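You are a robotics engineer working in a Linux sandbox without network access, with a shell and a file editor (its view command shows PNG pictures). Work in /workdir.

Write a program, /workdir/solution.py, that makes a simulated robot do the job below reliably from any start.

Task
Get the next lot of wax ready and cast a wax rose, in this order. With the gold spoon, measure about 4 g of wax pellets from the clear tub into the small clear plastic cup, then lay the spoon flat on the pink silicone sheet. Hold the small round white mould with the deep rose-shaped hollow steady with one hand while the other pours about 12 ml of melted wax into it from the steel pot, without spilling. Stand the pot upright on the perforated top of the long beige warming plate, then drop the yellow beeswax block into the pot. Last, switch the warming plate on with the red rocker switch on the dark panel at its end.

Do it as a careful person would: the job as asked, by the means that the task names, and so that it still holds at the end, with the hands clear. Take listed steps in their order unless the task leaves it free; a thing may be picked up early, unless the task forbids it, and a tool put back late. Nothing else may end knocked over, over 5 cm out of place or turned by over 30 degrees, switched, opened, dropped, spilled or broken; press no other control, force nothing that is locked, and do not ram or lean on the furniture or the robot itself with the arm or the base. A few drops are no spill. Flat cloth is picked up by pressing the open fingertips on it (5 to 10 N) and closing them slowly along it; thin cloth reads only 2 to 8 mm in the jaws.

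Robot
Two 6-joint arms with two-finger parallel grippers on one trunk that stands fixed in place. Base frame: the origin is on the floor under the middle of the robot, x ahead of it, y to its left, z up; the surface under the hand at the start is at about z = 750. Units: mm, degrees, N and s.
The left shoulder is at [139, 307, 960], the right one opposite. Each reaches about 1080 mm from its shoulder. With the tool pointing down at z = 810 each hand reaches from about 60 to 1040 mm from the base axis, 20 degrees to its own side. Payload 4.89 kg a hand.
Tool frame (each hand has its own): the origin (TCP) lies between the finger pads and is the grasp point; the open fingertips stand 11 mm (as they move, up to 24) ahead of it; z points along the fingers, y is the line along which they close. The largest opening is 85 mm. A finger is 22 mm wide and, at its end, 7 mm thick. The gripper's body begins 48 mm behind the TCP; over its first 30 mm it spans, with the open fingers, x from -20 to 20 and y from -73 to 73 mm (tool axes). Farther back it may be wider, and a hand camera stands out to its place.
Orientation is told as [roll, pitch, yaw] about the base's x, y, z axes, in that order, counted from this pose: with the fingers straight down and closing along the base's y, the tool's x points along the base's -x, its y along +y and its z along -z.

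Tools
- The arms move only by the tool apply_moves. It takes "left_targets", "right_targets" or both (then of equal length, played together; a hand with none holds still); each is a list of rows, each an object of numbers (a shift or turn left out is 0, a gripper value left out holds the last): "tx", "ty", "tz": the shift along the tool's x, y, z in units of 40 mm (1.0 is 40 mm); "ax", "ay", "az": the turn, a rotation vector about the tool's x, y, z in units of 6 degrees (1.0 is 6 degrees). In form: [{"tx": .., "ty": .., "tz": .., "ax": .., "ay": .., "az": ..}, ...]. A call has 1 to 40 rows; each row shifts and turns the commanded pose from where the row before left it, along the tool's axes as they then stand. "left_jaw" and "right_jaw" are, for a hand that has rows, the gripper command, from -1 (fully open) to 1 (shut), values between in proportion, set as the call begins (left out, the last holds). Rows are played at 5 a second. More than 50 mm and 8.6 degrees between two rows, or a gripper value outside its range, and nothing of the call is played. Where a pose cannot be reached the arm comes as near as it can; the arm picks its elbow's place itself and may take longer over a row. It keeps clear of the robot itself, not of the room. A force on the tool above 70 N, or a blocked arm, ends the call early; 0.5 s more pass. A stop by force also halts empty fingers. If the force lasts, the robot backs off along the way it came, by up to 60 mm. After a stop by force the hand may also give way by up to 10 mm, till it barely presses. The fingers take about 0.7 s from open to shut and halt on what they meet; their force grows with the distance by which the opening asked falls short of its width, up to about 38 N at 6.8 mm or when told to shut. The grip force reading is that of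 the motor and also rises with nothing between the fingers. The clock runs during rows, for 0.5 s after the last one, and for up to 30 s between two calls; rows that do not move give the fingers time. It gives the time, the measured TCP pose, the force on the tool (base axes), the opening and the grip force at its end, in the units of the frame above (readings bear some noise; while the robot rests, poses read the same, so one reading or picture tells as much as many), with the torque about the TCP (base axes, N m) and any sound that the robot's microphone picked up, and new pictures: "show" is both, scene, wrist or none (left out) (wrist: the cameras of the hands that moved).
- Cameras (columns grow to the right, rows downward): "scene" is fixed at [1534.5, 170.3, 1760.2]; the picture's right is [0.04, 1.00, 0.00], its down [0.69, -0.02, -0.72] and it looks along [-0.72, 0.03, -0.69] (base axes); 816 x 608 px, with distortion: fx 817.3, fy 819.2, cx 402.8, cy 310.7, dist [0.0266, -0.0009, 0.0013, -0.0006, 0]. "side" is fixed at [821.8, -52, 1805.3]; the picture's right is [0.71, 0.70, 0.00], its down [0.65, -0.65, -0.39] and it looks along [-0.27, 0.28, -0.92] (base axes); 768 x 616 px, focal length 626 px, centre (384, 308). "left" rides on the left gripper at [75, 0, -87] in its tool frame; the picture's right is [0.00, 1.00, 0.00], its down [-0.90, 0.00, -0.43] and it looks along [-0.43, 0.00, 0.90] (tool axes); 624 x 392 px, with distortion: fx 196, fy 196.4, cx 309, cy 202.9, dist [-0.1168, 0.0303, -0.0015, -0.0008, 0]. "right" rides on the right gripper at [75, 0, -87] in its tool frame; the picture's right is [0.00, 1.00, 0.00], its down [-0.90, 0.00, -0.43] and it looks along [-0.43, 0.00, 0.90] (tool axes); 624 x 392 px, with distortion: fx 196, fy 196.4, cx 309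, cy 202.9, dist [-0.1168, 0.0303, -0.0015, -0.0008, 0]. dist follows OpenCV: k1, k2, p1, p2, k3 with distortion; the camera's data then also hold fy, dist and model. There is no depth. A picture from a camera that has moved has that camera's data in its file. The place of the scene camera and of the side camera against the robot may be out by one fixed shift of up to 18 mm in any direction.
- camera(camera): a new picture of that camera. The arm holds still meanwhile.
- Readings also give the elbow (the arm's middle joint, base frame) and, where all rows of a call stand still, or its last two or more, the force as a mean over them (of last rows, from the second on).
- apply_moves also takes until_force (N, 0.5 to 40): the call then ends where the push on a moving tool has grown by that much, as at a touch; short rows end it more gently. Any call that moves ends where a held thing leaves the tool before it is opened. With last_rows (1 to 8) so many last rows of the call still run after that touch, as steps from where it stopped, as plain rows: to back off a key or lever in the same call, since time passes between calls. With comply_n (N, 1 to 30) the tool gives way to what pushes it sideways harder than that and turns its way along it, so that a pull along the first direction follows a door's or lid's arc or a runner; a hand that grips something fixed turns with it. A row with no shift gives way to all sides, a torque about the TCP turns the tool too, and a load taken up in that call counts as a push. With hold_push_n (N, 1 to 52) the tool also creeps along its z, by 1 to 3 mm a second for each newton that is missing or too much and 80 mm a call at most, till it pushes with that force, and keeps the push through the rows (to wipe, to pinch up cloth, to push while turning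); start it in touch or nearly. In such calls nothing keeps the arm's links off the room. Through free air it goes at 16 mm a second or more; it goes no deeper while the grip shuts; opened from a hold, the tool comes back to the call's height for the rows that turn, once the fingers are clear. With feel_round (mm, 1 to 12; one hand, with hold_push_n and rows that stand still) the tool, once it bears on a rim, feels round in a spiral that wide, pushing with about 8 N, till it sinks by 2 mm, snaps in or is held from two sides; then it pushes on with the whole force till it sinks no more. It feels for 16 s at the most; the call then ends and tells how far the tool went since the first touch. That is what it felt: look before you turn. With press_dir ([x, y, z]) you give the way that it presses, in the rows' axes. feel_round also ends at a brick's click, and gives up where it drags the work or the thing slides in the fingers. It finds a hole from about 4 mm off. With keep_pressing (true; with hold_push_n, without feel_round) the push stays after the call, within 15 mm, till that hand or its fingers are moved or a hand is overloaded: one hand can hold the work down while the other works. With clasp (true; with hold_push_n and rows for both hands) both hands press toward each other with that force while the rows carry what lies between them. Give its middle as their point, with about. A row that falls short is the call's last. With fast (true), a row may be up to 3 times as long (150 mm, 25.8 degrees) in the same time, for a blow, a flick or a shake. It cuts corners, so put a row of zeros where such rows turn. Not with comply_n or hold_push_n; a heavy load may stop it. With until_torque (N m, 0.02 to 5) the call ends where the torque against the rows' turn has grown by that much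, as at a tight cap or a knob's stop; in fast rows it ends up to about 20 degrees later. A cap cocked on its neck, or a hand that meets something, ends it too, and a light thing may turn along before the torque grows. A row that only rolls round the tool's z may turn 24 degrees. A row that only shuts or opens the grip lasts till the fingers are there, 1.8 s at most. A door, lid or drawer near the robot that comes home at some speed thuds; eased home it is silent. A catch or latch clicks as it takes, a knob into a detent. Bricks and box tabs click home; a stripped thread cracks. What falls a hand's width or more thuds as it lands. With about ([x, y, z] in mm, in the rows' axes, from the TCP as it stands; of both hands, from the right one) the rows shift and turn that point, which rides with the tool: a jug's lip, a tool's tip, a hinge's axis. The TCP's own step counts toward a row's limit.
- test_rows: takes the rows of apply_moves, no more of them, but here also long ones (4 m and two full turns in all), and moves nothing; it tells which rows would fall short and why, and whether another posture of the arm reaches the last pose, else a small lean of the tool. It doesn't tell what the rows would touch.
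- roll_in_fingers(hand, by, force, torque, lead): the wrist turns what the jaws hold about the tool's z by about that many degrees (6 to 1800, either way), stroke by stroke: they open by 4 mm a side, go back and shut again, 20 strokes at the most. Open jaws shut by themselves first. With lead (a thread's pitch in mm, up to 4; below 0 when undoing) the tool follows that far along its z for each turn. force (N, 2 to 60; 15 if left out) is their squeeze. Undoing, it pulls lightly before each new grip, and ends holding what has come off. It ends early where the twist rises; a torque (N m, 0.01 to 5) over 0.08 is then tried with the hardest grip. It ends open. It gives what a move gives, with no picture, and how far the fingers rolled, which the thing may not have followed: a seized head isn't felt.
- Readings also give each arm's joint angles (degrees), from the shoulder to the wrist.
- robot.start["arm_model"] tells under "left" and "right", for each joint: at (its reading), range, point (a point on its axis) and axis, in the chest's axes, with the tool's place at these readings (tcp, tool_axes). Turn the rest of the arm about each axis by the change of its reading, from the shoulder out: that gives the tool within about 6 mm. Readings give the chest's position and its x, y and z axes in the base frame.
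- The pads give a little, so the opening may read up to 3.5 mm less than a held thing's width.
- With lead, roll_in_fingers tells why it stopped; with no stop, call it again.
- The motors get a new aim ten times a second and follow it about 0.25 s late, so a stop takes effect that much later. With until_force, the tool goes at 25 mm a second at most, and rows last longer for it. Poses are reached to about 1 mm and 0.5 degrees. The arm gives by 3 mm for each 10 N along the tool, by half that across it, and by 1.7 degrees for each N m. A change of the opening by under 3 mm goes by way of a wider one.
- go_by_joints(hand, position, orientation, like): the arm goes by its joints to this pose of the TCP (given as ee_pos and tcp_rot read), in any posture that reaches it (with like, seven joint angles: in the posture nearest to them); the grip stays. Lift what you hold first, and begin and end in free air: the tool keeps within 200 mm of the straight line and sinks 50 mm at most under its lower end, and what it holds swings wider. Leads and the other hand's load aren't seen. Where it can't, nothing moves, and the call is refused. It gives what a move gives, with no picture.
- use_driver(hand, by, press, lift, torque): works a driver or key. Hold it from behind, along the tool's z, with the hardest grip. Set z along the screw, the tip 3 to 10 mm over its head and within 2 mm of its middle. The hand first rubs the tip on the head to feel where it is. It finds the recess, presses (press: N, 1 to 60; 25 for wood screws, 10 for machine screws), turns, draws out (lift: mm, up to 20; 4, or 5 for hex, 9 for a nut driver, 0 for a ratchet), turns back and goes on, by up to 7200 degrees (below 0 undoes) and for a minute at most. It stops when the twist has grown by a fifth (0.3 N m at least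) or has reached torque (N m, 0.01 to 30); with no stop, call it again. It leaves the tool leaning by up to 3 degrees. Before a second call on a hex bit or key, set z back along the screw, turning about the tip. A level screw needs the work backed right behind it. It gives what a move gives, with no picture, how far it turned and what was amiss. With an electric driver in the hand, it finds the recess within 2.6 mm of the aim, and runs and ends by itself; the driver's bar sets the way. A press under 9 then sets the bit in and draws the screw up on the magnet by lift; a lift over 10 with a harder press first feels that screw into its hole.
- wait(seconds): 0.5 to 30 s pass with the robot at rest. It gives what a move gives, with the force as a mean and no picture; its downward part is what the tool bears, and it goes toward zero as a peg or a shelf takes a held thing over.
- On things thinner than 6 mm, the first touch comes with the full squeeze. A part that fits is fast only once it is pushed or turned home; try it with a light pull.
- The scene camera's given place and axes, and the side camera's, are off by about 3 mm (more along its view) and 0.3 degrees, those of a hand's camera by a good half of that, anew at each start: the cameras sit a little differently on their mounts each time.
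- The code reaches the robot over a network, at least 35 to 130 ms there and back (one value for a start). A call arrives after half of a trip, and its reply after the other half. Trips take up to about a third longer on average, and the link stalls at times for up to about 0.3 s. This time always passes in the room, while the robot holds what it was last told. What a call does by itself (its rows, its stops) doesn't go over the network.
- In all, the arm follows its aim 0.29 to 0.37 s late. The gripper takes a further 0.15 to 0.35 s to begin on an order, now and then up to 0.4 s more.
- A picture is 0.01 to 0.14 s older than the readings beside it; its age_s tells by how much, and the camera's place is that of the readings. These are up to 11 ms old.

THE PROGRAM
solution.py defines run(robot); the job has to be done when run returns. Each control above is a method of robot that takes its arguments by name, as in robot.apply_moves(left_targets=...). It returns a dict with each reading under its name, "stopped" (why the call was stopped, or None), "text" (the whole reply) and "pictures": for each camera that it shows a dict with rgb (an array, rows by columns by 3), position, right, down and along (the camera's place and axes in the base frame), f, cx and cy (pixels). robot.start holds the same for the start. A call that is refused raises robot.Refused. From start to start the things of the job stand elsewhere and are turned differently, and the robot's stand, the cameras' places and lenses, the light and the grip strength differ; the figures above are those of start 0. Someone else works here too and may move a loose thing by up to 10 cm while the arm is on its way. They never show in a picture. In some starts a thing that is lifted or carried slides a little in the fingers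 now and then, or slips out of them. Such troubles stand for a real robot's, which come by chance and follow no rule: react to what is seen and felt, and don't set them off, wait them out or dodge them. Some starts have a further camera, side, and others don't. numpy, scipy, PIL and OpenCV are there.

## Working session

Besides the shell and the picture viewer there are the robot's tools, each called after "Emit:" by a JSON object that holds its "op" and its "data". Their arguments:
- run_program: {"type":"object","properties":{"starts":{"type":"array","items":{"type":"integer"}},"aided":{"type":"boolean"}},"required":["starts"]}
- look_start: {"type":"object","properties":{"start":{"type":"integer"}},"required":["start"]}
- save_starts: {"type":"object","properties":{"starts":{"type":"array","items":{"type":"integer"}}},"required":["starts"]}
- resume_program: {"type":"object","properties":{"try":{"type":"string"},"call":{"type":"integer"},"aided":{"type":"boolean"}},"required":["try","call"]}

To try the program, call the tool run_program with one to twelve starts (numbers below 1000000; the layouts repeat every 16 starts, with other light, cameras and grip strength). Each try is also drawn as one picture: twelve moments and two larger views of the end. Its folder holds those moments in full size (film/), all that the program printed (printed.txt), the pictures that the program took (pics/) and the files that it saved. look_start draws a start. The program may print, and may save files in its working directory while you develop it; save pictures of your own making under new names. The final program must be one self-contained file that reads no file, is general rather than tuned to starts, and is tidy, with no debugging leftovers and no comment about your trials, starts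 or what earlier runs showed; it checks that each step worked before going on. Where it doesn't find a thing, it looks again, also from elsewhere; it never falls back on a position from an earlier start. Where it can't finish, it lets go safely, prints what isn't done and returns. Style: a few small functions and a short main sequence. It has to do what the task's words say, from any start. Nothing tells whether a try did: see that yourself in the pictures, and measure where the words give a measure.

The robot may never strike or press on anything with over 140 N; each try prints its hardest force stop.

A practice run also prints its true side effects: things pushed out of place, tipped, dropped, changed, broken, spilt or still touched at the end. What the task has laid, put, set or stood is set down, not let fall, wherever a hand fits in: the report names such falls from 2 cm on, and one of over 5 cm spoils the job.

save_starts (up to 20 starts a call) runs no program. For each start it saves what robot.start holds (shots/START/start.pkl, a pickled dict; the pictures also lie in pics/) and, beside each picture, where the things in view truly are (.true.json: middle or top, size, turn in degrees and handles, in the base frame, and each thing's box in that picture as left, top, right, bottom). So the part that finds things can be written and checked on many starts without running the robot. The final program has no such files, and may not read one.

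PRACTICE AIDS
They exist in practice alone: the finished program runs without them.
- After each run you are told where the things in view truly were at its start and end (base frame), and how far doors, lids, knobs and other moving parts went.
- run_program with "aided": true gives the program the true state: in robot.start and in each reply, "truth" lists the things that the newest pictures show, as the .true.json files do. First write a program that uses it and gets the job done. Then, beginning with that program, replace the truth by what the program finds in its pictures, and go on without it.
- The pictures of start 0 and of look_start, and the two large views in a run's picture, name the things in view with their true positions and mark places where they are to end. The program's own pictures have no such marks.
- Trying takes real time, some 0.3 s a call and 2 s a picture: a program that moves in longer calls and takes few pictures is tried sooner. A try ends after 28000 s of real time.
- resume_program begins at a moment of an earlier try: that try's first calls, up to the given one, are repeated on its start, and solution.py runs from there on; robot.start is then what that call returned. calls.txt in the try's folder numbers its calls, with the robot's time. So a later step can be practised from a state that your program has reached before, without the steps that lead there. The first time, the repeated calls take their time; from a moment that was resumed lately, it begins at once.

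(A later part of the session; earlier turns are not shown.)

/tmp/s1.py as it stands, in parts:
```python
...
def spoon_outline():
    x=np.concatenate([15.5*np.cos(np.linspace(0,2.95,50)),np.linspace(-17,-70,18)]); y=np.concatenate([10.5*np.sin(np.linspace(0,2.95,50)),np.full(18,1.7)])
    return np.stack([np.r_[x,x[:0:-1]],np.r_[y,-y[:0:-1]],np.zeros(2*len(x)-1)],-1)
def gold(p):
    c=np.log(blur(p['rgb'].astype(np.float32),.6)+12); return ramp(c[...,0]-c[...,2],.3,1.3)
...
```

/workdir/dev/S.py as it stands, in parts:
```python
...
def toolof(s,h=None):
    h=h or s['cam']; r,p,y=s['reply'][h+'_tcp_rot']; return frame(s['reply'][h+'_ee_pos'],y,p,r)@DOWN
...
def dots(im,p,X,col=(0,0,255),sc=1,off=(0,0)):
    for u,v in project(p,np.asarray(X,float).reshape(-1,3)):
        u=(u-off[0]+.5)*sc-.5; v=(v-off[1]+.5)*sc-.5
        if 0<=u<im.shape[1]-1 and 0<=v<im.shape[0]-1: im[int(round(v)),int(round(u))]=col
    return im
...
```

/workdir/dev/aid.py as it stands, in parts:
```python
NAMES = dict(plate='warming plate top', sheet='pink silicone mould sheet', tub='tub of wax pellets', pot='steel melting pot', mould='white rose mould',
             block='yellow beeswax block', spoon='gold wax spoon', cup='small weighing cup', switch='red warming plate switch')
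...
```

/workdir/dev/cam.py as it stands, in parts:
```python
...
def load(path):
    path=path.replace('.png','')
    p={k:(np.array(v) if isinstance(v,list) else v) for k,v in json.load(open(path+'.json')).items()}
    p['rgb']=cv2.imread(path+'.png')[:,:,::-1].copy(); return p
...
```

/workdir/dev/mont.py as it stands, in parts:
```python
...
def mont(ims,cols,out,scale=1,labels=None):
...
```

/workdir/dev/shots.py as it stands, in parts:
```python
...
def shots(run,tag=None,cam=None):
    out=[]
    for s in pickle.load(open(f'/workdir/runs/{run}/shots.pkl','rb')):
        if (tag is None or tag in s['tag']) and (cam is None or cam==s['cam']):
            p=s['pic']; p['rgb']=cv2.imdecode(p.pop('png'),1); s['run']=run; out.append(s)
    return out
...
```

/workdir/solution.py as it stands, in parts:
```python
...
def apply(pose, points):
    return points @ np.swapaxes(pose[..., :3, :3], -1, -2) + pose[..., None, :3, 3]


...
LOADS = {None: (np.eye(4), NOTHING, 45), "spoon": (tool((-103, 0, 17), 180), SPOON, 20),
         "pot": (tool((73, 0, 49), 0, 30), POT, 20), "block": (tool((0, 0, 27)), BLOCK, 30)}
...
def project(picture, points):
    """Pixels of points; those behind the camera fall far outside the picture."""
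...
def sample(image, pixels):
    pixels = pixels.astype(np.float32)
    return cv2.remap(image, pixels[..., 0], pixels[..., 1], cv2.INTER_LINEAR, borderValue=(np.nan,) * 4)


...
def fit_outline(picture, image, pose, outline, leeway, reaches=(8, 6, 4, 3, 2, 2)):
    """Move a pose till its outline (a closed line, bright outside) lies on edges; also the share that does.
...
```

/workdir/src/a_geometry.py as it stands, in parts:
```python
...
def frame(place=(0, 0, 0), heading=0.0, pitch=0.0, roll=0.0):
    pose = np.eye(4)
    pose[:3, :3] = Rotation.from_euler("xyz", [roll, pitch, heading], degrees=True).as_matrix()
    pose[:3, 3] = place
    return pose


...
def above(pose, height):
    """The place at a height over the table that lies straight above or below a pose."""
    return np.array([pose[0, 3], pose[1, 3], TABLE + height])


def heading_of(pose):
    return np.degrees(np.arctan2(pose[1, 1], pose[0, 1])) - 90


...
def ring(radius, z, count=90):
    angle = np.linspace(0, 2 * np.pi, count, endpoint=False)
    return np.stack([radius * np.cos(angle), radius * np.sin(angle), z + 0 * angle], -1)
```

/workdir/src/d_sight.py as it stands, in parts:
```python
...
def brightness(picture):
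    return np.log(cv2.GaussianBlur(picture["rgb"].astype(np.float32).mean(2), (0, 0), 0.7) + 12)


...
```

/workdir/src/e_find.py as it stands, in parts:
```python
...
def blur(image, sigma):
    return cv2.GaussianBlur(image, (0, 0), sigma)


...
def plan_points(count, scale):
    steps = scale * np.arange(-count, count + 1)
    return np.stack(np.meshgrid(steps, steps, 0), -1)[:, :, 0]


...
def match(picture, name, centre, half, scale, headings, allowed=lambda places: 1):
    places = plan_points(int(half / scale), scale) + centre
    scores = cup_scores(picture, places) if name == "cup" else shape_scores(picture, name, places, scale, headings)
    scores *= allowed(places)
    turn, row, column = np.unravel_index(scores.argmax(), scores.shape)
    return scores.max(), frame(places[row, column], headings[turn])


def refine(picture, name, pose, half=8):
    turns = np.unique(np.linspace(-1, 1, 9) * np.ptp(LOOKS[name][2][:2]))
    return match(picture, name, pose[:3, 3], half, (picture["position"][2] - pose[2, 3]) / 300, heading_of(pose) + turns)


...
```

View /tmp/a.png

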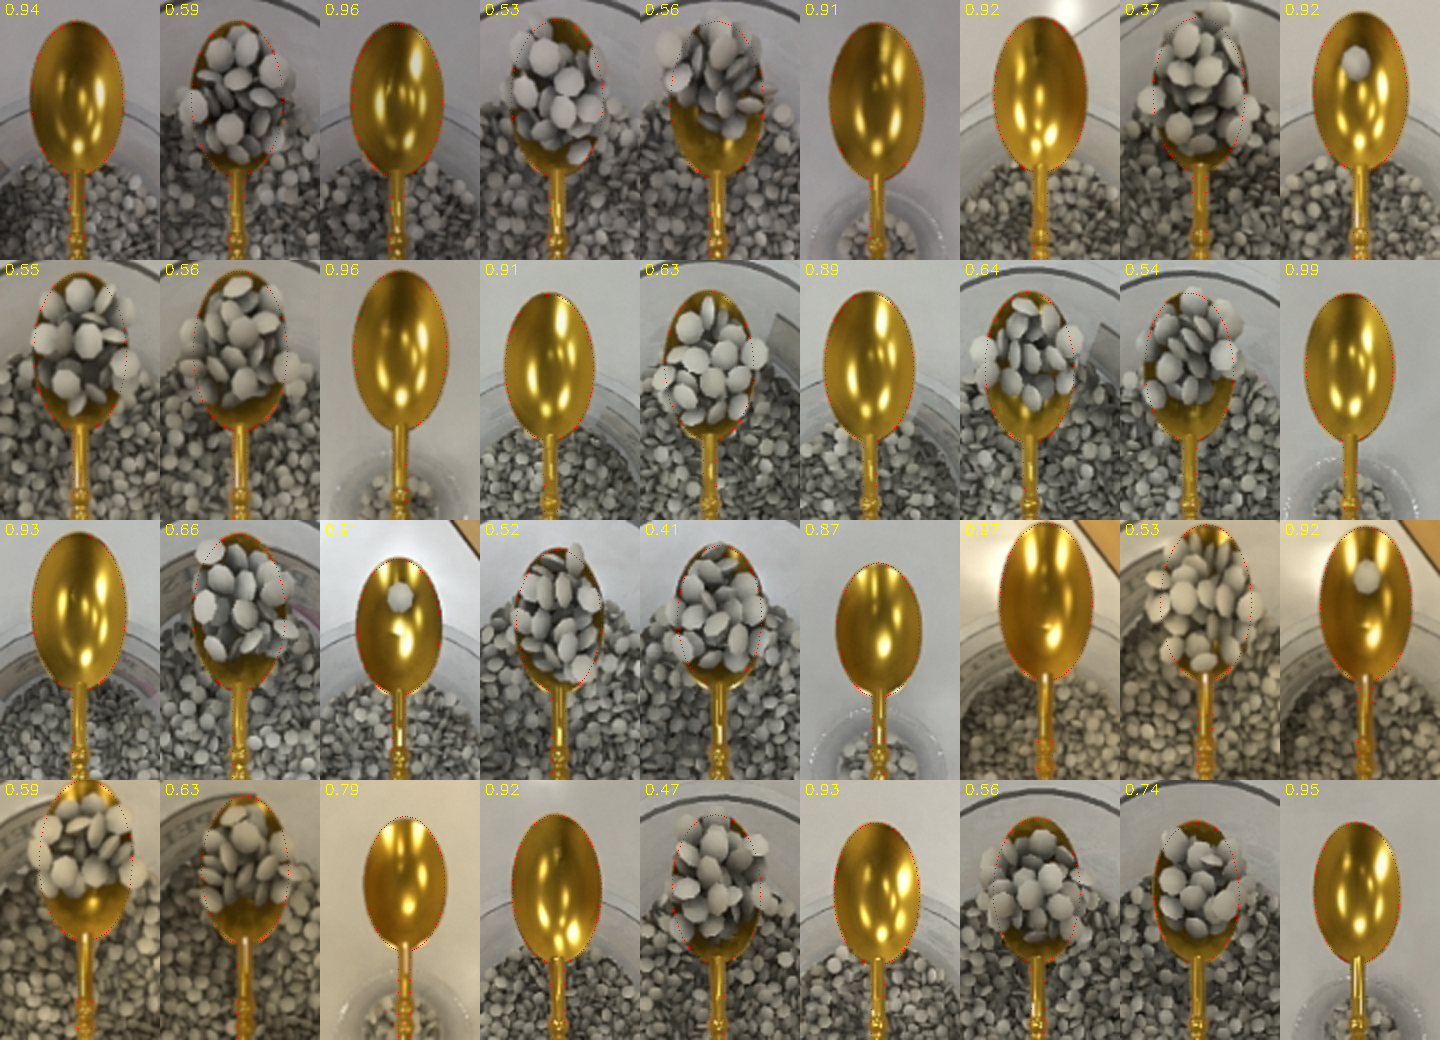

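```bash
cd /workdir; python3 - <<'E'
import pickle
for r in (132,164):
    d=pickle.load(open(f'/workdir/runs/009_start{r}/shots.pkl','rb')); print([x[0] for x in d]); print(d[0][1].keys(), list(d[0][2].keys())[:6])
E
cat runs/009_start132/printed.txt | head -20 | cut -c1-250; sed -n '/^def run/,$p' runs/009_start132/solution.py | head -60
```

```text
['left', 'left', 'left', 'left', 'left', 'left', 'left', 'left', 'left', 'left', 'left', 'left', 'left']
dict_keys(['position', 'right', 'down', 'along', 'f', 'cx', 'cy', 'fy', 'dist', 'model', 'age_s', 'rgb']) ['stopped', 'text', 'time_s', 'left_ee_pos', 'left_tcp_rot', 'left_wrist_force']
['left', 'left', 'left', 'left', 'left', 'left', 'left', 'left', 'left', 'left', 'left', 'left', 'left', 'left', 'left', 'left', 'left', 'left', 'left']
dict_keys(['position', 'right', 'down', 'along', 'f', 'cx', 'cy', 'fy', 'dist', 'model', 'age_s', 'rgb']) ['stopped', 'text', 'time_s', 'left_ee_pos', 'left_tcp_rot', 'left_wrist_force']
/workdir/runs/009_start132
off right [-1.4  2.3 -1.7] 0.3
(9.3, [345.7, 226.4, 872.8], [0.1, 0.0, -160.1], 'F', [1.4, 0.7, 0.5], 'M', [-0.03, 0.0, 0.02], 'w', 22.5, 0.0, [11.2, -9.7, 0.0, 142.1, 132.4, 89.9, -149.0])
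off left [-0.9  3.   3. ] 0.2
STOP stopped in row 8 (left hand): the force on the tool changed by as much as was asked; the commanded pose now lies on the row's line, as far along as the tool got
off left [0.5 0.  6. ] 0.2
(13.2, [346.1, 225.3, 774.0], [0.1, -0.1, -160.1], 'F', [-0.2, -0.4, 1.1], 'M', [0.03, 0.0, -0.02], 'w', 22.5, 0.1, [11.4, 9.6, 0.0, 148.2, 157.8, 89.9, -148.7])
(15.5, [346.0, 225.4, 774.1], [0.1, -0.1, -160.1], 'F', [1.1, 0.2, 0.1], 'M', [0.03, 0.03, 0.01], 'w', 4.4, 27.6, [11.4, 9.6, 0.0, 148.2, 157.8, 89.9, -148.7])
off left [-0.6 -2.7 -1.9] 0.0
(17.1, [345.4, 222.7, 892.2], [0.1, -0.1, -160.1], 'F', [-0.5, 0.2, 0.6], 'M', [-0.02, -0.01, 0.0], 'w', 4.4, 28.0, [11.8, -12.1, 0.0, 140.1, 127.9, 89.9, -148.3]) {'name': 'gold wax spoon', 'centre': [386.0, 238.0, 870.0], 'size': [150.0, 21.0, 10.0
(28.8, [501.7, 438.3, 858.6], [0.2, 0.0, -90.0], 'F', [-0.5, -0.6, -0.8], 'M', [0.0, 0.0, 0.0], 'w', 4.4, 27.4, [-20.1, 6.5, 0.0, 129.5, 136.2, 89.9, -110.1])
off left [-2.6  0.5 -0.4] 0.2
(48.0, [503.3, 438.5, 857.9], [0.3, -0.2, -90.2], 'F', [-0.6, -0.1, 0.4], 'M', [-0.03, 0.02, 0.0], 'w', 4.4, 26.3, [-20.1, 6.8, 0.0, 129.3, 136.3, 89.7, -110.3])
off left [ 1.3 -0.9  2.1] 0.3
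off left [-1.   1.9  0.7] 0.2
off left [ 0.9  1.2 -1.8] 0.2
(67.0, [503.8, 439.2, 857.7], [0.1, -0.2, -90.2], 'F', [1.2, -0.2, -0.2], 'M', [0.03, -0.01, 0.02], 'w', 4.4, 27.5, [-20.2, 6.9, 0.0, 129.2, 136.1, 89.8, -110.4])
off left [-0.6  0.8 -2.3] 0.1
off left [-0.6 -1.   1.7] 0.3
345.6359350681305
def run(robot):
    import os; t0=time.time(); print(os.getcwd())
    k=KEY[int(robot.start['pictures']['scene']['position'][0])]
    if k in(4,20): pour(robot,None)
    elif k<130: pour(robot,{36:52,52:54,68:56,84:58,100:61,116:66}[k])
    else: pellets(robot,{132:3,148:4,164:5,180:6}[k])
    print(time.time()-t0)
```

```bash
cd /workdir; sed -n '/^def pellets/,/^def /p' runs/009_start132/solution.py | cut -c1-260; cat > /tmp/s2.py <<'E'
__name__='x'; exec(open('/tmp/s1.py').read())
import pickle
CNT={132:[36,28,32],148:[29,21,21,28],164:[32,24,22,19,27],180:[38,33,27,32,26,21]}
ims=[];L=[];D=[]
inner=plan_points(30,.5).reshape(-1,3); inner=inner[np.hypot(inner[:,0]/15,inner[:,1]/10)<1]
for r in CNT:
    d=pickle.load(open(f'/workdir/runs/009_start{r}/shots.pkl','rb')); grip=LOADS['spoon'][0]; cov=[]
    for c,p,rep in d:
        if not hasattr(p['rgb'],'ndim') or p['rgb'].ndim<3: p['rgb']=cv2.imdecode(np.frombuffer(p['rgb'],np.uint8),1)
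        T=toolof(dict(reply=rep,cam='left'))
        P,share=fit_outline(p,-.5*gold(p),T@inv(grip),spoon_outline(),[3,2,2,.1,.1,.1])
        if share>.4: grip=inv(P)@T
        g=sample(gold(p),project(p,apply(P,inner))[None])[0]; cov.append(1-(g>.15).mean())
        ims.append(dots(cv2.resize(p['rgb'][:110,270:350,::-1],None,fx=1.3,fy=1.3),p,apply(P,spoon_outline()),sc=1.3,off=(270,0))); L.append('%.2f %.2f'%(cov[-1],share))
    while len(ims)%16: ims.append(ims[-1]*0); L.append('')
mont(ims,16,'/tmp/a.png',1,L)
E
python3 /tmp/s2.py
```

```text
def pellets(robot,n):
    b=Bot(robot); T=things(robot.start); h='left'
    b.go('right',([450,-350,1100],rpy(0,0,0)),step=48)
    s=T['gold wax spoon']; head=s['yaw']+180
    S=frame(np.array(s['centre'])+60*dirv(head)+[0,0,4],head)
    Rg=np.diag([1.,-1,-1])
    G=H(np.array([-103,0,-4])-Rg[:,2]*21,Rg)
    p0,R_=b.pose(h)
    r=b.go(h,(p0,rpy(0,0,-120)),PR(up(S@G,100)),jaw=jaw(22),hold=1,show='wrist'); print(info(r,h)); T.update(things(r))
    s=T['gold wax spoon']; head=s['yaw']+180
    S=frame(np.array(s['centre'])+60*dirv(head)+[0,0,4],head)
    r=b.go(h,PR(up(S@G,100)),PR(up(S@G,8)),hold=1)
    r=b.go(h,PR(up(S@G,-5)),step=1.5,until_force=2); print(info(r,h))
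    r=b.go(h,hold=6,jaw=1,show='wrist'); print(info(r,h))
    G=inv(S)@H(*b.pose(h))
    r=b.go(h,PR(up(S@G,120)),show='wrist'); print(info(r,h),things(r).get('gold wax spoon'))
    if r['stopped']: return
    for k in range(n):
        T.update(things(r))
        c=np.array(T['tub of wax pellets']['centre'],float); c[2]=0
        hd=90
        W=lambda u,z,pi: PR(frame(c+u*dirv(hd)+[0,0,z],hd,pi)@G)
        r=b.go(h,W(-5,870,30),W(-5,840,55),show='wrist')
        T.update(things(r)); c=np.array(T['tub of wax pellets']['centre'],float); c[2]=0
        r=b.go(h,W(-5,840,55),W(-5,790,55),step=15); 
        r=b.go(h,W(8,769,55),W(20,768,41),W(22,780,34),W(22,795,25),step=6,turn=3)
        r=b.go(h,W(22,815,10),W(22,840,0),step=10,turn=4,show='wrist'); print(info(r,h))
        c=np.array([470+45*(k%3),330-45*(k//3),0.])
        r=b.go(h,W(-3,840,0),W(0,775,15),step=20)
        r=b.go(h,W(0,771,45),W(0,771,70),step=12,turn=5,hold=3)
        r=b.go(h,W(0,840,60),show='wrist')
    r=b.go(h,campose([515,310,900],[515,310,750],-90),show='wrist')
    b.save()
def run(robot):
```

View /tmp/a.png

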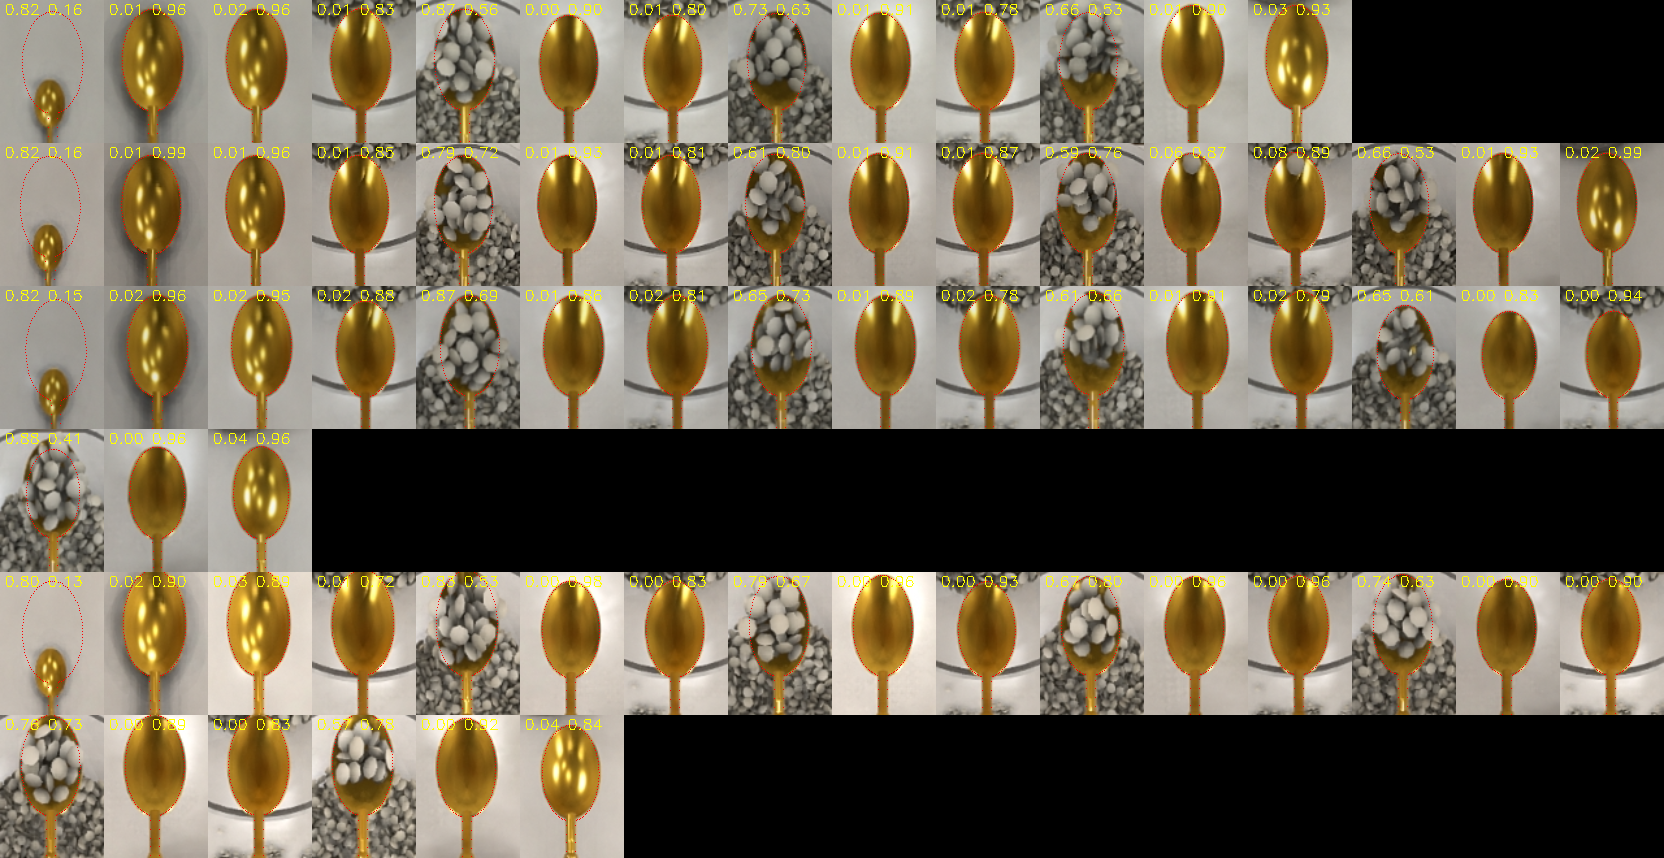

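```bash
cd /workdir; tail -2 solution.py; sed -i 's/^POUR *= *True/POUR=False/' solution.py; tail -1 solution.py
```

```text
    dump(job)
POUR=True
POUR=False
```

Emit:
{"op": "run_program", "data": {"starts": [4,6,11,17], "aided": true}}

```text
start 4: the program ran to its end; ended at 57 s after 25 calls; force stops 0; side effects: melting pot tipped; spilled 85 ml or g; melting pot is still touched; something was spilt; picture: runs/012_start4/film.png
truly, at the start (base frame, mm): gold wax spoon middle [386.0, 240.0, 752.0], turned -160.0 degrees; tub of wax pellets middle [502.0, 519.0, 785.0], turned -132.0 degrees; small weighing cup middle [633.0, 211.0, 773.0], turned 123.0 degrees; pink silicone mould sheet middle [849.0, 475.0, 754.0], turned -89.0 degrees; steel melting pot middle [561.0, -44.0, 788.0], turned -97.0 degrees; white rose mould middle [429.0, -312.0, 768.0], turned -104.0 degrees; warming plate top top [776.0, 248.0, 859.0], turned -90.0 degrees; yellow beeswax block middle [363.0, 147.0, 758.0], turned 56.0 degrees; red warming plate switch middle [837.0, 412.0, 781.0], turned to -10.0 degrees (shut -10.0, open 10.0); warming plate cord middle [699.0, -240.0, 757.0]; warming plate middle [788.0, 263.0, 804.0], turned -88.0 degrees; fan button middle [804.0, 41.0, 779.0], slid to -0.0 (shut 0.0, open 2.0); white wax petal middle [741.0, 621.0, 771.0], turned -73.0 degrees
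truly, at the end (base frame, mm): gold wax spoon middle [386.0, 240.0, 752.0], turned -160.0 degrees; tub of wax pellets middle [502.0, 519.0, 785.0], turned -132.0 degrees; small weighing cup middle [633.0, 211.0, 773.0], turned 123.0 degrees; pink silicone mould sheet middle [849.0, 475.0, 754.0], turned -89.0 degrees; steel melting pot middle [509.0, -142.0, 945.0], turned -90.0 degrees; white rose mould middle [429.0, -312.0, 768.0], turned -104.0 degrees; warming plate top top [776.0, 248.0, 859.0], turned -90.0 degrees; yellow beeswax block middle [363.0, 147.0, 758.0], turned 56.0 degrees; red warming plate switch middle [837.0, 412.0, 781.0], turned to -10.0 degrees (shut -10.0, open 10.0); warming plate cord middle [699.0, -240.0, 757.0]; dial middle [800.0, -390.0, 798.0], turned to 0.0 degrees (shut 0.0, open 355.0); fan button middle [804.0, 41.0, 779.0], slid to -0.0 (shut 0.0, open 2.0); kitchen timer middle [800.0, -390.0, 767.0], turned -90.0 degrees; blue hand fan middle [825.0, 47.0, 768.0], turned -74.0 degrees; warming plate middle [788.0, 263.0, 804.0], turned -88.0 degrees; top drawer unit drawer middle [608.0, -380.0, 554.0], slid to 0.0 (shut 0.0, open 535.0)
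truly, parts that move: red warming plate switch turns from -10 (shut) to 10 (open) degrees: -10 at the start, -10 to -10 on the way, -10 at the end; fan button slides from 0 (shut) to 2 (open) mm: -0 at the start, -0 to -0 on the way, -0 at the end; dial turns from 0 (shut) to 355 (open) degrees: 0 at the start, 0 to 0 on the way, 0 at the end; ring clamp screw turns from 0 (shut) to 360 (open) degrees: 0 at the start, 0 to 0 on the way, 0 at the end; microscope carriage slides from 0 (shut) to 85 (open) mm: 0.1 at the start, 0.1 to 0.1 on the way, 0.1 at the end; sprung tweezer leaf turns from 0 (shut) to 6 (open) degrees: -0 at the start, -0 to -0 on the way, -0 at the end; fan rotor turns from 0 (shut) to 360 (open) degrees: 0 at the start, 0 to 0 on the way, 0 at the end; top drawer unit drawer slides from 0 (shut) to 535 (open) mm: 0 at the start, 0 to 0 on the way, 0 at the end

start 6: the program ran to its end; ended at 61 s after 25 calls; force stops 0; side effects: melting pot tipped; spilled 85 ml or g; melting pot is still touched; something was spilt; picture: runs/012_start6/film.png
truly, at the start (base frame, mm): gold wax spoon middle [349.0, 208.0, 753.0], turned 91.0 degrees; tub of wax pellets middle [533.0, 591.0, 785.0], turned -13.0 degrees; small weighing cup middle [623.0, 143.0, 773.0], turned -114.0 degrees; pink silicone mould sheet middle [850.0, 525.0, 754.0], turned -89.0 degrees; steel melting pot middle [505.0, -38.0, 788.0], turned -180.0 degrees; white rose mould middle [614.0, -264.0, 768.0], turned -58.0 degrees; warming plate top top [777.0, 297.0, 859.0], turned -90.0 degrees; yellow beeswax block middle [509.0, 221.0, 758.0], turned -104.0 degrees; red warming plate switch middle [837.0, 462.0, 781.0], turned to -10.0 degrees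 (shut -10.0, open 10.0); white wax petal middle [741.0, 671.0, 771.0], turned -73.0 degrees; white petal veiner middle [741.0, 671.0, 760.0], turned -73.0 degrees
truly, at the end (base frame, mm): gold wax spoon middle [349.0, 208.0, 753.0], turned 91.0 degrees; tub of wax pellets middle [533.0, 591.0, 785.0], turned -13.0 degrees; small weighing cup middle [623.0, 143.0, 773.0], turned -114.0 degrees; pink silicone mould sheet middle [850.0, 525.0, 754.0], turned -89.0 degrees; steel melting pot middle [409.0, -87.0, 946.0], turned 150.0 degrees; white rose mould middle [614.0, -264.0, 768.0], turned -58.0 degrees; warming plate top top [777.0, 297.0, 859.0], turned -90.0 degrees; yellow beeswax block middle [509.0, 221.0, 758.0], turned -104.0 degrees; red warming plate switch middle [837.0, 462.0, 781.0], turned to -10.0 degrees (shut -10.0, open 10.0); warming plate cord middle [699.0, -190.0, 757.0]; warming plate middle [788.0, 313.0, 804.0], turned -88.0 degrees
truly, parts that move: red warming plate switch turns from -10 (shut) to 10 (open) degrees: -10 at the start, -10 to -10 on the way, -10 at the end; fan button slides from 0 (shut) to 2 (open) mm: -0 at the start, -0 to -0 on the way, -0 at the end; dial turns from 0 (shut) to 355 (open) degrees: 0 at the start, 0 to 0 on the way, 0 at the end; ring clamp screw turns from 0 (shut) to 360 (open) degrees: 0 at the start, 0 to 0 on the way, 0 at the end; microscope carriage slides from 0 (shut) to 85 (open) mm: 0.1 at the start, 0.1 to 0.1 on the way, 0.1 at the end; sprung tweezer leaf turns from 0 (shut) to 6 (open) degrees: -0 at the start, -0 to -0 on the way, -0 at the end; fan rotor turns from 0 (shut) to 360 (open) degrees: 0 at the start, 0 to 0 on the way, 0 at the end

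start 11: the program ran to its end; ended at 63 s after 25 calls; force stops 0; side effects: melting pot tipped; spilled 85 ml or g; melting pot is still touched; something was spilt; picture: runs/012_start11/film.png
truly, at the start (base frame, mm): gold wax spoon middle [498.0, 595.0, 753.0], turned 143.0 degrees; tub of wax pellets middle [580.0, 327.0, 785.0], turned 172.0 degrees; small weighing cup middle [577.0, 156.0, 773.0], turned 168.0 degrees; pink silicone mould sheet middle [850.0, 525.0, 754.0], turned -89.0 degrees; steel melting pot middle [449.0, -9.0, 788.0], turned 163.0 degrees; white rose mould middle [458.0, -205.0, 768.0], turned -73.0 degrees; warming plate top top [777.0, 297.0, 859.0], turned -90.0 degrees; yellow beeswax block middle [496.0, 215.0, 758.0], turned 56.0 degrees; warming plate cord middle [699.0, -190.0, 757.0]; fan button middle [804.0, 91.0, 779.0], slid to -0.0 (shut 0.0, open 2.0); blue hand fan middle [825.0, 97.0, 768.0], turned -74.0 degrees
truly, at the end (base frame, mm): gold wax spoon middle [498.0, 595.0, 753.0], turned 143.0 degrees; tub of wax pellets middle [580.0, 327.0, 785.0], turned 172.0 degrees; small weighing cup middle [577.0, 156.0, 773.0], turned 168.0 degrees; pink silicone mould sheet middle [850.0, 525.0, 754.0], turned -89.0 degrees; steel melting pot middle [493.0, -369.0, 946.0], turned 120.0 degrees; white rose mould middle [458.0, -205.0, 768.0], turned -73.0 degrees; warming plate top top [777.0, 297.0, 859.0], turned -90.0 degrees; yellow beeswax block middle [496.0, 215.0, 758.0], turned 56.0 degrees; warming plate cord middle [699.0, -190.0, 757.0]; dial middle [800.0, -340.0, 798.0], turned to 0.0 degrees (shut 0.0, open 355.0); warming plate plug middle [773.0, -508.0, 807.0], turned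 -90.0 degrees; kitchen timer middle [800.0, -340.0, 767.0], turned -90.0 degrees; warming plate middle [788.0, 313.0, 804.0], turned -88.0 degrees
truly, parts that move: fan button slides from 0 (shut) to 2 (open) mm: -0 at the start, -0 to -0 on the way, -0 at the end; dial turns from 0 (shut) to 355 (open) degrees: 0 at the start, 0 to 0 on the way, 0 at the end; ring clamp screw turns from 0 (shut) to 360 (open) degrees: 0 at the start, 0 to 0 on the way, 0 at the end; microscope carriage slides from 0 (shut) to 85 (open) mm: 0.1 at the start, 0.1 to 0.1 on the way, 0.1 at the end; sprung tweezer leaf turns from 0 (shut) to 6 (open) degrees: -0 at the start, -0 to -0 on the way, -0 at the end; fan rotor turns from 0 (shut) to 360 (open) degrees: 0 at the start, 0 to 0 on the way, 0 at the end

start 17: the program ran to its end; ended at 57 s after 25 calls; force stops 0; side effects: melting pot tipped; spilled 85 ml or g; melting pot is still touched; something was spilt; picture: runs/012_start17/film.png
truly, at the start (base frame, mm): gold wax spoon middle [407.0, 460.0, 753.0], turned 149.0 degrees; tub of wax pellets middle [585.0, 543.0, 785.0], turned 124.0 degrees; small weighing cup middle [380.0, 225.0, 773.0], turned 115.0 degrees; pink silicone mould sheet middle [850.0, 475.0, 754.0], turned -89.0 degrees; steel melting pot middle [470.0, -83.0, 788.0], turned -90.0 degrees; white rose mould middle [627.0, -298.0, 768.0], turned -108.0 degrees; warming plate top top [777.0, 247.0, 859.0], turned -90.0 degrees; yellow beeswax block middle [489.0, 193.0, 758.0], turned 85.0 degrees; red warming plate switch middle [837.0, 412.0, 781.0], turned to -10.0 degrees (shut -10.0, open 10.0); white wax petal middle [741.0, 621.0, 771.0], turned -73.0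 degrees; warming plate cord middle [699.0, -240.0, 757.0]; white petal veiner middle [741.0, 621.0, 760.0], turned -73.0 degrees; warming plate middle [788.0, 263.0, 804.0], turned -88.0 degrees; orange modelling tool middle [817.0, 588.0, 760.0], turned -132.0 degrees; fan button middle [804.0, 41.0, 779.0], slid to -0.0 (shut 0.0, open 2.0); hot plate knob middle [785.0, 688.0, 773.0], turned to 0.0 degrees (shut 0.0, open 240.0)
truly, at the end (base frame, mm): gold wax spoon middle [407.0, 460.0, 753.0], turned 149.0 degrees; tub of wax pellets middle [585.0, 543.0, 785.0], turned 124.0 degrees; small weighing cup middle [380.0, 225.0, 773.0], turned 115.0 degrees; pink silicone mould sheet middle [850.0, 475.0, 754.0], turned -89.0 degrees; steel melting pot middle [437.0, -241.0, 948.0], turned -89.0 degrees; white rose mould middle [627.0, -298.0, 768.0], turned -108.0 degrees; warming plate top top [777.0, 247.0, 859.0], turned -90.0 degrees; yellow beeswax block middle [489.0, 193.0, 758.0], turned 85.0 degrees; red warming plate switch middle [837.0, 412.0, 781.0], turned to -10.0 degrees (shut -10.0, open 10.0); warming plate cord middle [699.0, -240.0, 757.0]; dial middle [800.0, -390.0, 798.0], turned to 0.0 degrees (shut 0.0, open 355.0); kitchen timer middle [800.0, -390.0, 767.0], turned -90.0 degrees; warming plate middle [788.0, 263.0, 804.0], turned -88.0 degrees; warming plate plug middle [773.0, -558.0, 807.0], turned -90.0 degrees
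truly, parts that move: red warming plate switch turns from -10 (shut) to 10 (open) degrees: -10 at the start, -10 to -10 on the way, -10 at the end; fan button slides from 0 (shut) to 2 (open) mm: -0 at the start, -0 to -0 on the way, -0 at the end; hot plate knob turns from 0 (shut) to 240 (open) degrees: 0 at the start, 0 to 0 on the way, 0 at the end; dial turns from 0 (shut) to 355 (open) degrees: 0 at the start, 0 to 0 on the way, 0 at the end; ring clamp screw turns from 0 (shut) to 360 (open) degrees: 0 at the start, 0 to 0 on the way, 0 at the end; microscope carriage slides from 0 (shut) to 85 (open) mm: 0.1 at the start, 0.1 to 0.1 on the way, 0.1 at the end; sprung tweezer leaf turns from 0 (shut) to 6 (open) degrees: -0 at the start, -0 to -0 on the way, -0 at the end; fan rotor turns from 0 (shut) to 360 (open) degrees: 0 at the start, 0 to 0 on the way, 0 at the end
```

```bash
cd /workdir; cat > /tmp/w0.py <<'E'
import sys; sys.path.insert(0,'/workdir')
from dev.D import *
VOL={'011_start5':2,'011_start4':3,'011_start8':3,'011_start7':8,'011_start6':9,'011_start10':9,'011_start11':11,'011_start15':11,'011_start13':12,'010_start14':15,'010_start3':16,'011_start18':18,'011_start17':19}
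def series(r):
    S=[s for s in shots(r) if s['tag']=='cast_rose/fill_mould/look']
    return S[:6] if r.startswith('010') else S
E
cat > /tmp/w1.py <<'E'
exec(open('/tmp/w0.py').read())
ims=[];L=[]
for r,v in list(VOL.items())[1:]:
    S=series(r); a,b=S[0],S[-1]; M=tp(a,'mould'); u,w=project(a['pic'],above(M,30)).astype(int); c=(u-65,w-65,u+65,w+65)
    def ch(s): l=np.log(blur(s['pic']['rgb'].astype(np.float32),1)+12); return l[...,1]-.7*l[...,0]-.3*l[...,2]
    d=np.clip(128+(ch(b)-ch(a))*2000,0,255).astype(np.uint8)[c[1]:c[3],c[0]:c[2]]
    ims+=[bgr(a,c),bgr(b,c),d]; L+=[r[4:],v,'']
    print(r,(inv(M)@[*a['pic']['position'],1])[:3],a['reply']['left_gripper_width'],a['truth'][NAMES['mould']]['centre'],b['truth'][NAMES['mould']]['centre'],b['truth'][NAMES['mould']]['tilt'])
mont(ims,6,'/tmp/a.png',1.9,L)
E
python3 /tmp/w1.py
```

```text
011_start4 [ 33.7  32.8 132.9] 65.6 [429.0, -312.0, 768.0] [429.0, -312.0, 768.0] 0
011_start8 [ 27.6  37.5 134.4] 66.0 [582.0, -319.0, 768.0] [582.0, -319.0, 768.0] 0
011_start7 [ 26.8  39.1 132.8] 65.2 [417.0, -266.0, 768.0] [418.0, -266.0, 768.0] 0
011_start6 [ 22.1  40.1 133.4] 65.5 [615.0, -265.0, 768.0] [615.0, -265.0, 768.0] 0
011_start10 [ 26.7  37.5 134.5] 65.0 [432.0, -336.0, 768.0] [433.0, -336.0, 768.0] 0
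011_start11 [ 30.9  35.9 133.4] 65.6 [458.0, -205.0, 768.0] [458.0, -205.0, 768.0] 0
011_start15 [ 23.3  41.8 132.2] 65.8 [521.0, -325.0, 768.0] [521.0, -325.0, 768.0] 0
011_start13 [ 23.6  41.3 132.5] 65.2 [514.0, -343.0, 768.0] [514.0, -343.0, 768.0] 0
010_start14 [  7.5  46.  134.2] 65.7 [672.0, -76.0, 768.0] [673.0, -76.0, 768.0] 0
010_start3 [ 32.8  34.2 135.5] 65.1 [452.0, -283.0, 768.0] [452.0, -283.0, 768.0] 0
011_start18 [  4.6  44.6 134.7] 65.9 [579.0, -167.0, 768.0] [579.0, -167.0, 768.0] 0
011_start17 [ 20.2  42.7 132.6] 65.1 [627.0, -298.0, 768.0] [627.0, -298.0, 768.0] 0
```

View /tmp/a.png

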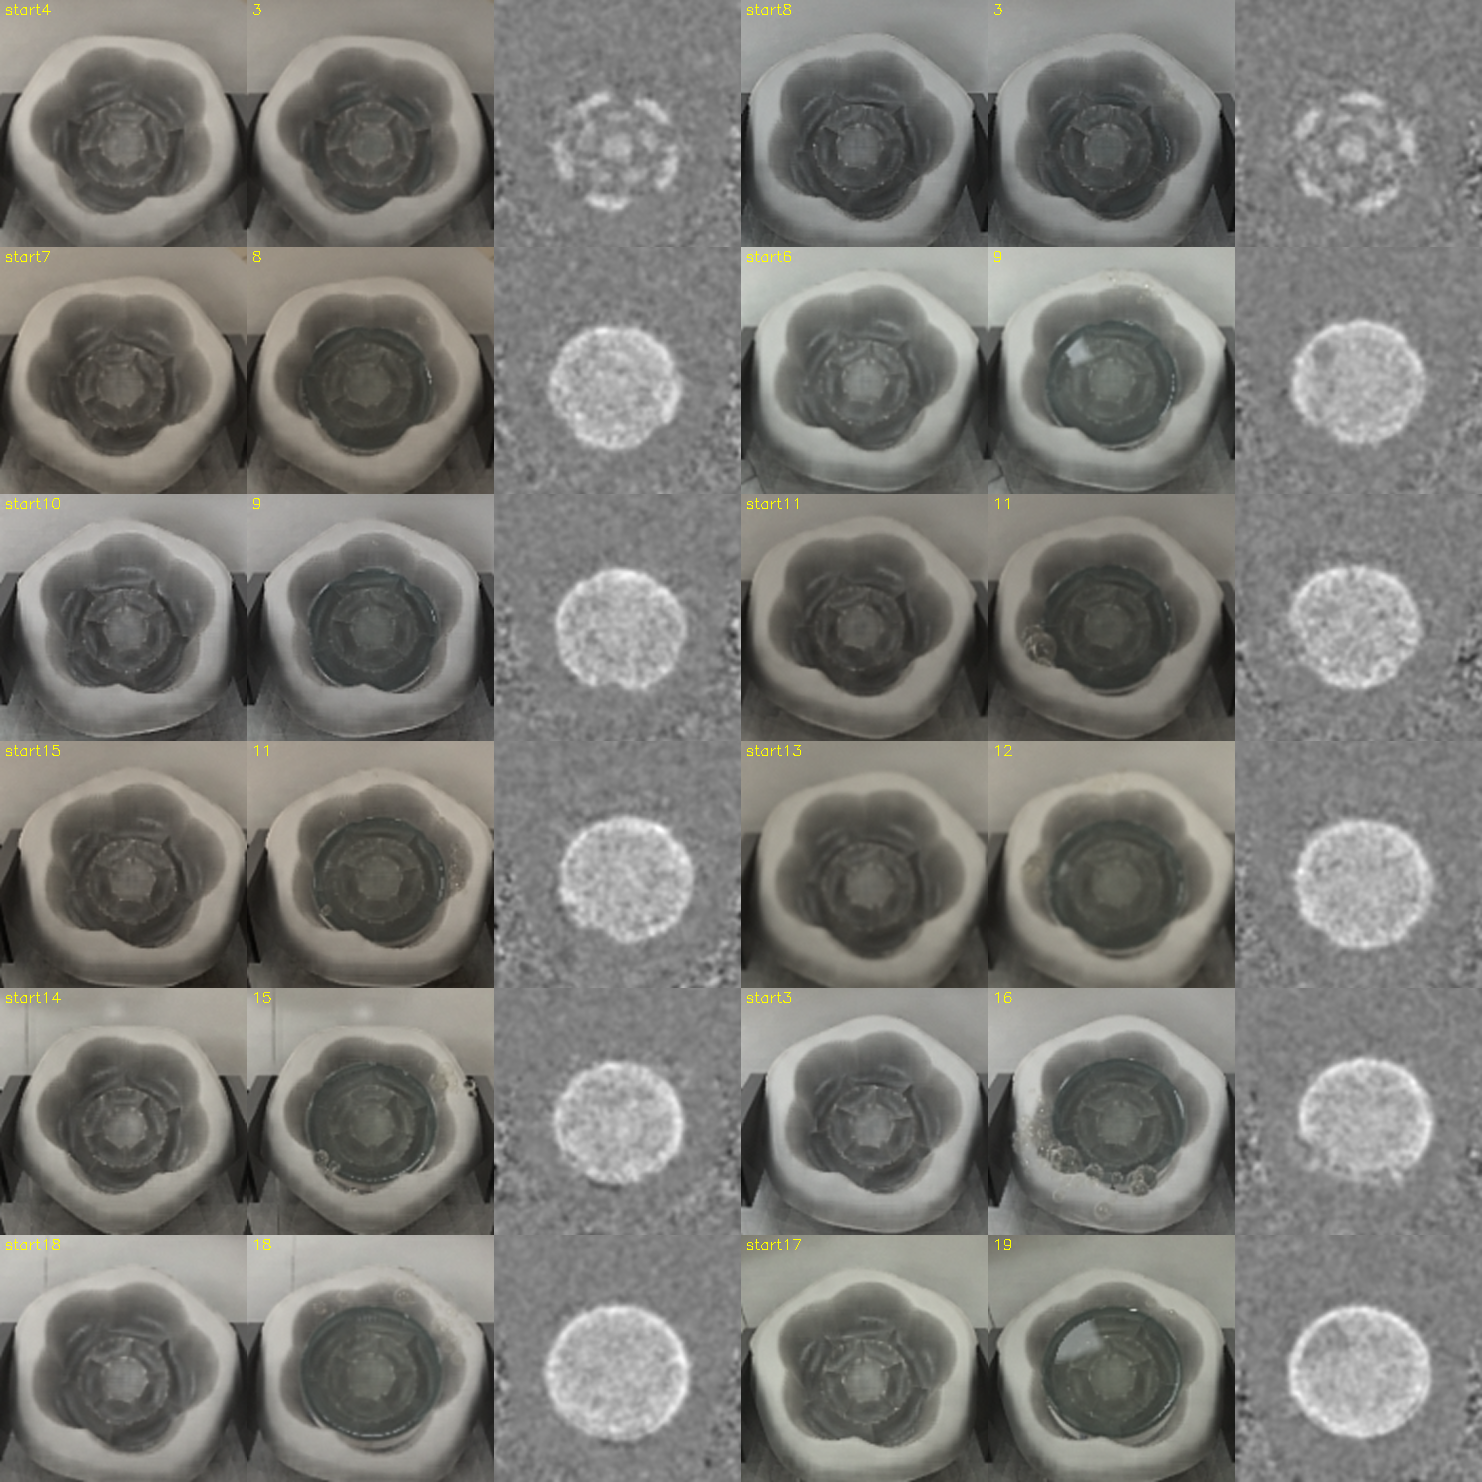

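```bash
cd /workdir; cat > /tmp/w2.py <<'E'
exec(open('/tmp/w0.py').read())
def hollow(a0=24.5,a1=2.):
    ang=np.linspace(0,2*np.pi,120,endpoint=False); return ring(a0+a1*(np.abs(np.cos(2.5*ang))-.637)/.424,36,120)
acc=[];ims=[]
for r,v in VOL.items():
    a=series(r)[0]; p=a['pic']; sc,M=refine(p,'mould',tp(a,'mould')@frame(heading=0)); sc,M=match(p,'mould',M[:3,3],3,.4,range(0,72,2))
    F,share=fit_outline(p,brightness(p),M,hollow(),[2,2,.01,.01,.01,5],(4,3,2,2))
    print(r,'%.2f %.2f'%(sc,share),(F-M)[:2,3],(F-tp(a,'mould'))[:2,3],'%.1f'%((heading_of(F)-a['truth'][NAMES['mould']]['yaw'])%72))
    ang=np.linspace(0,2*np.pi,360,endpoint=False); rr=np.arange(15,38,.1)
    X=np.stack([rr[:,None]*np.cos(ang),rr[:,None]*np.sin(ang),36+0*rr[:,None]*ang],-1); pol=sample(brightness(p),project(p,apply(F,X))); pol-=np.nanmean(pol); acc.append(pol)
    if len(ims)<6:
        u,w=project(p,above(M,30)).astype(int); c=(u-65,w-65,u+65,w+65); ims.append(dots(cv2.resize(bgr(a,c),None,fx=3,fy=3,interpolation=cv2.INTER_CUBIC),p,apply(F,hollow()),sc=3,off=c[:2]))
m=np.mean(acc,0).reshape(len(rr),5,72).mean(1); g=np.gradient(blur(m,1),axis=0); print(rr[g[:140].argmax(0)][::3])
mont(ims,3,'/tmp/a.png',1)
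E
python3 /tmp/w2.py
```

```text
011_start5 0.68 0.91 [-0.2  0.1] [0.3 0.5] 58.8
011_start4 0.79 0.88 [-0.   0.2] [1.3 0.2] 58.8
011_start8 0.79 0.57 [-0.5  0.5] [2.6 1.4] 59.2
011_start7 0.82 0.75 [-0.1  0.3] [ 1.2 -1.5] 57.9
011_start6 0.75 0.66 [ 0.2 -0.5] [ 0.2 -2.3] 59.7
011_start10 0.74 0.85 [-0.2  0. ] [-0.7 -0.9] 59.1
011_start11 0.81 0.54 [ 0.3 -0.9] [ 0.3 -4. ] 58.4
011_start15 0.77 0.62 [-0.2  0.6] [-2.  1.] 59.0
011_start13 0.81 0.53 [-0.8  0.5] [-0.8  2.3] 58.6
010_start14 0.61 0.35 [-0.5 -0.2] [-0.1 -0.6] 57.9
010_start3 0.77 0.71 [-0.1  0. ] [-1.4  0.1] 58.7
011_start18 0.72 0.57 [-1.   0.5] [0.3 1.8] 60.6
011_start17 0.76 0.92 [0.1 0.1] [1.  1.4] 58.5
[26.4 26.3 26.2 26.  25.6 25.3 24.9 24.4 24.  23.5 23.  22.4 22.2 22.5 23.  23.5 24.  24.5 25.  25.5 25.7 26.  26.2 26.3]
```

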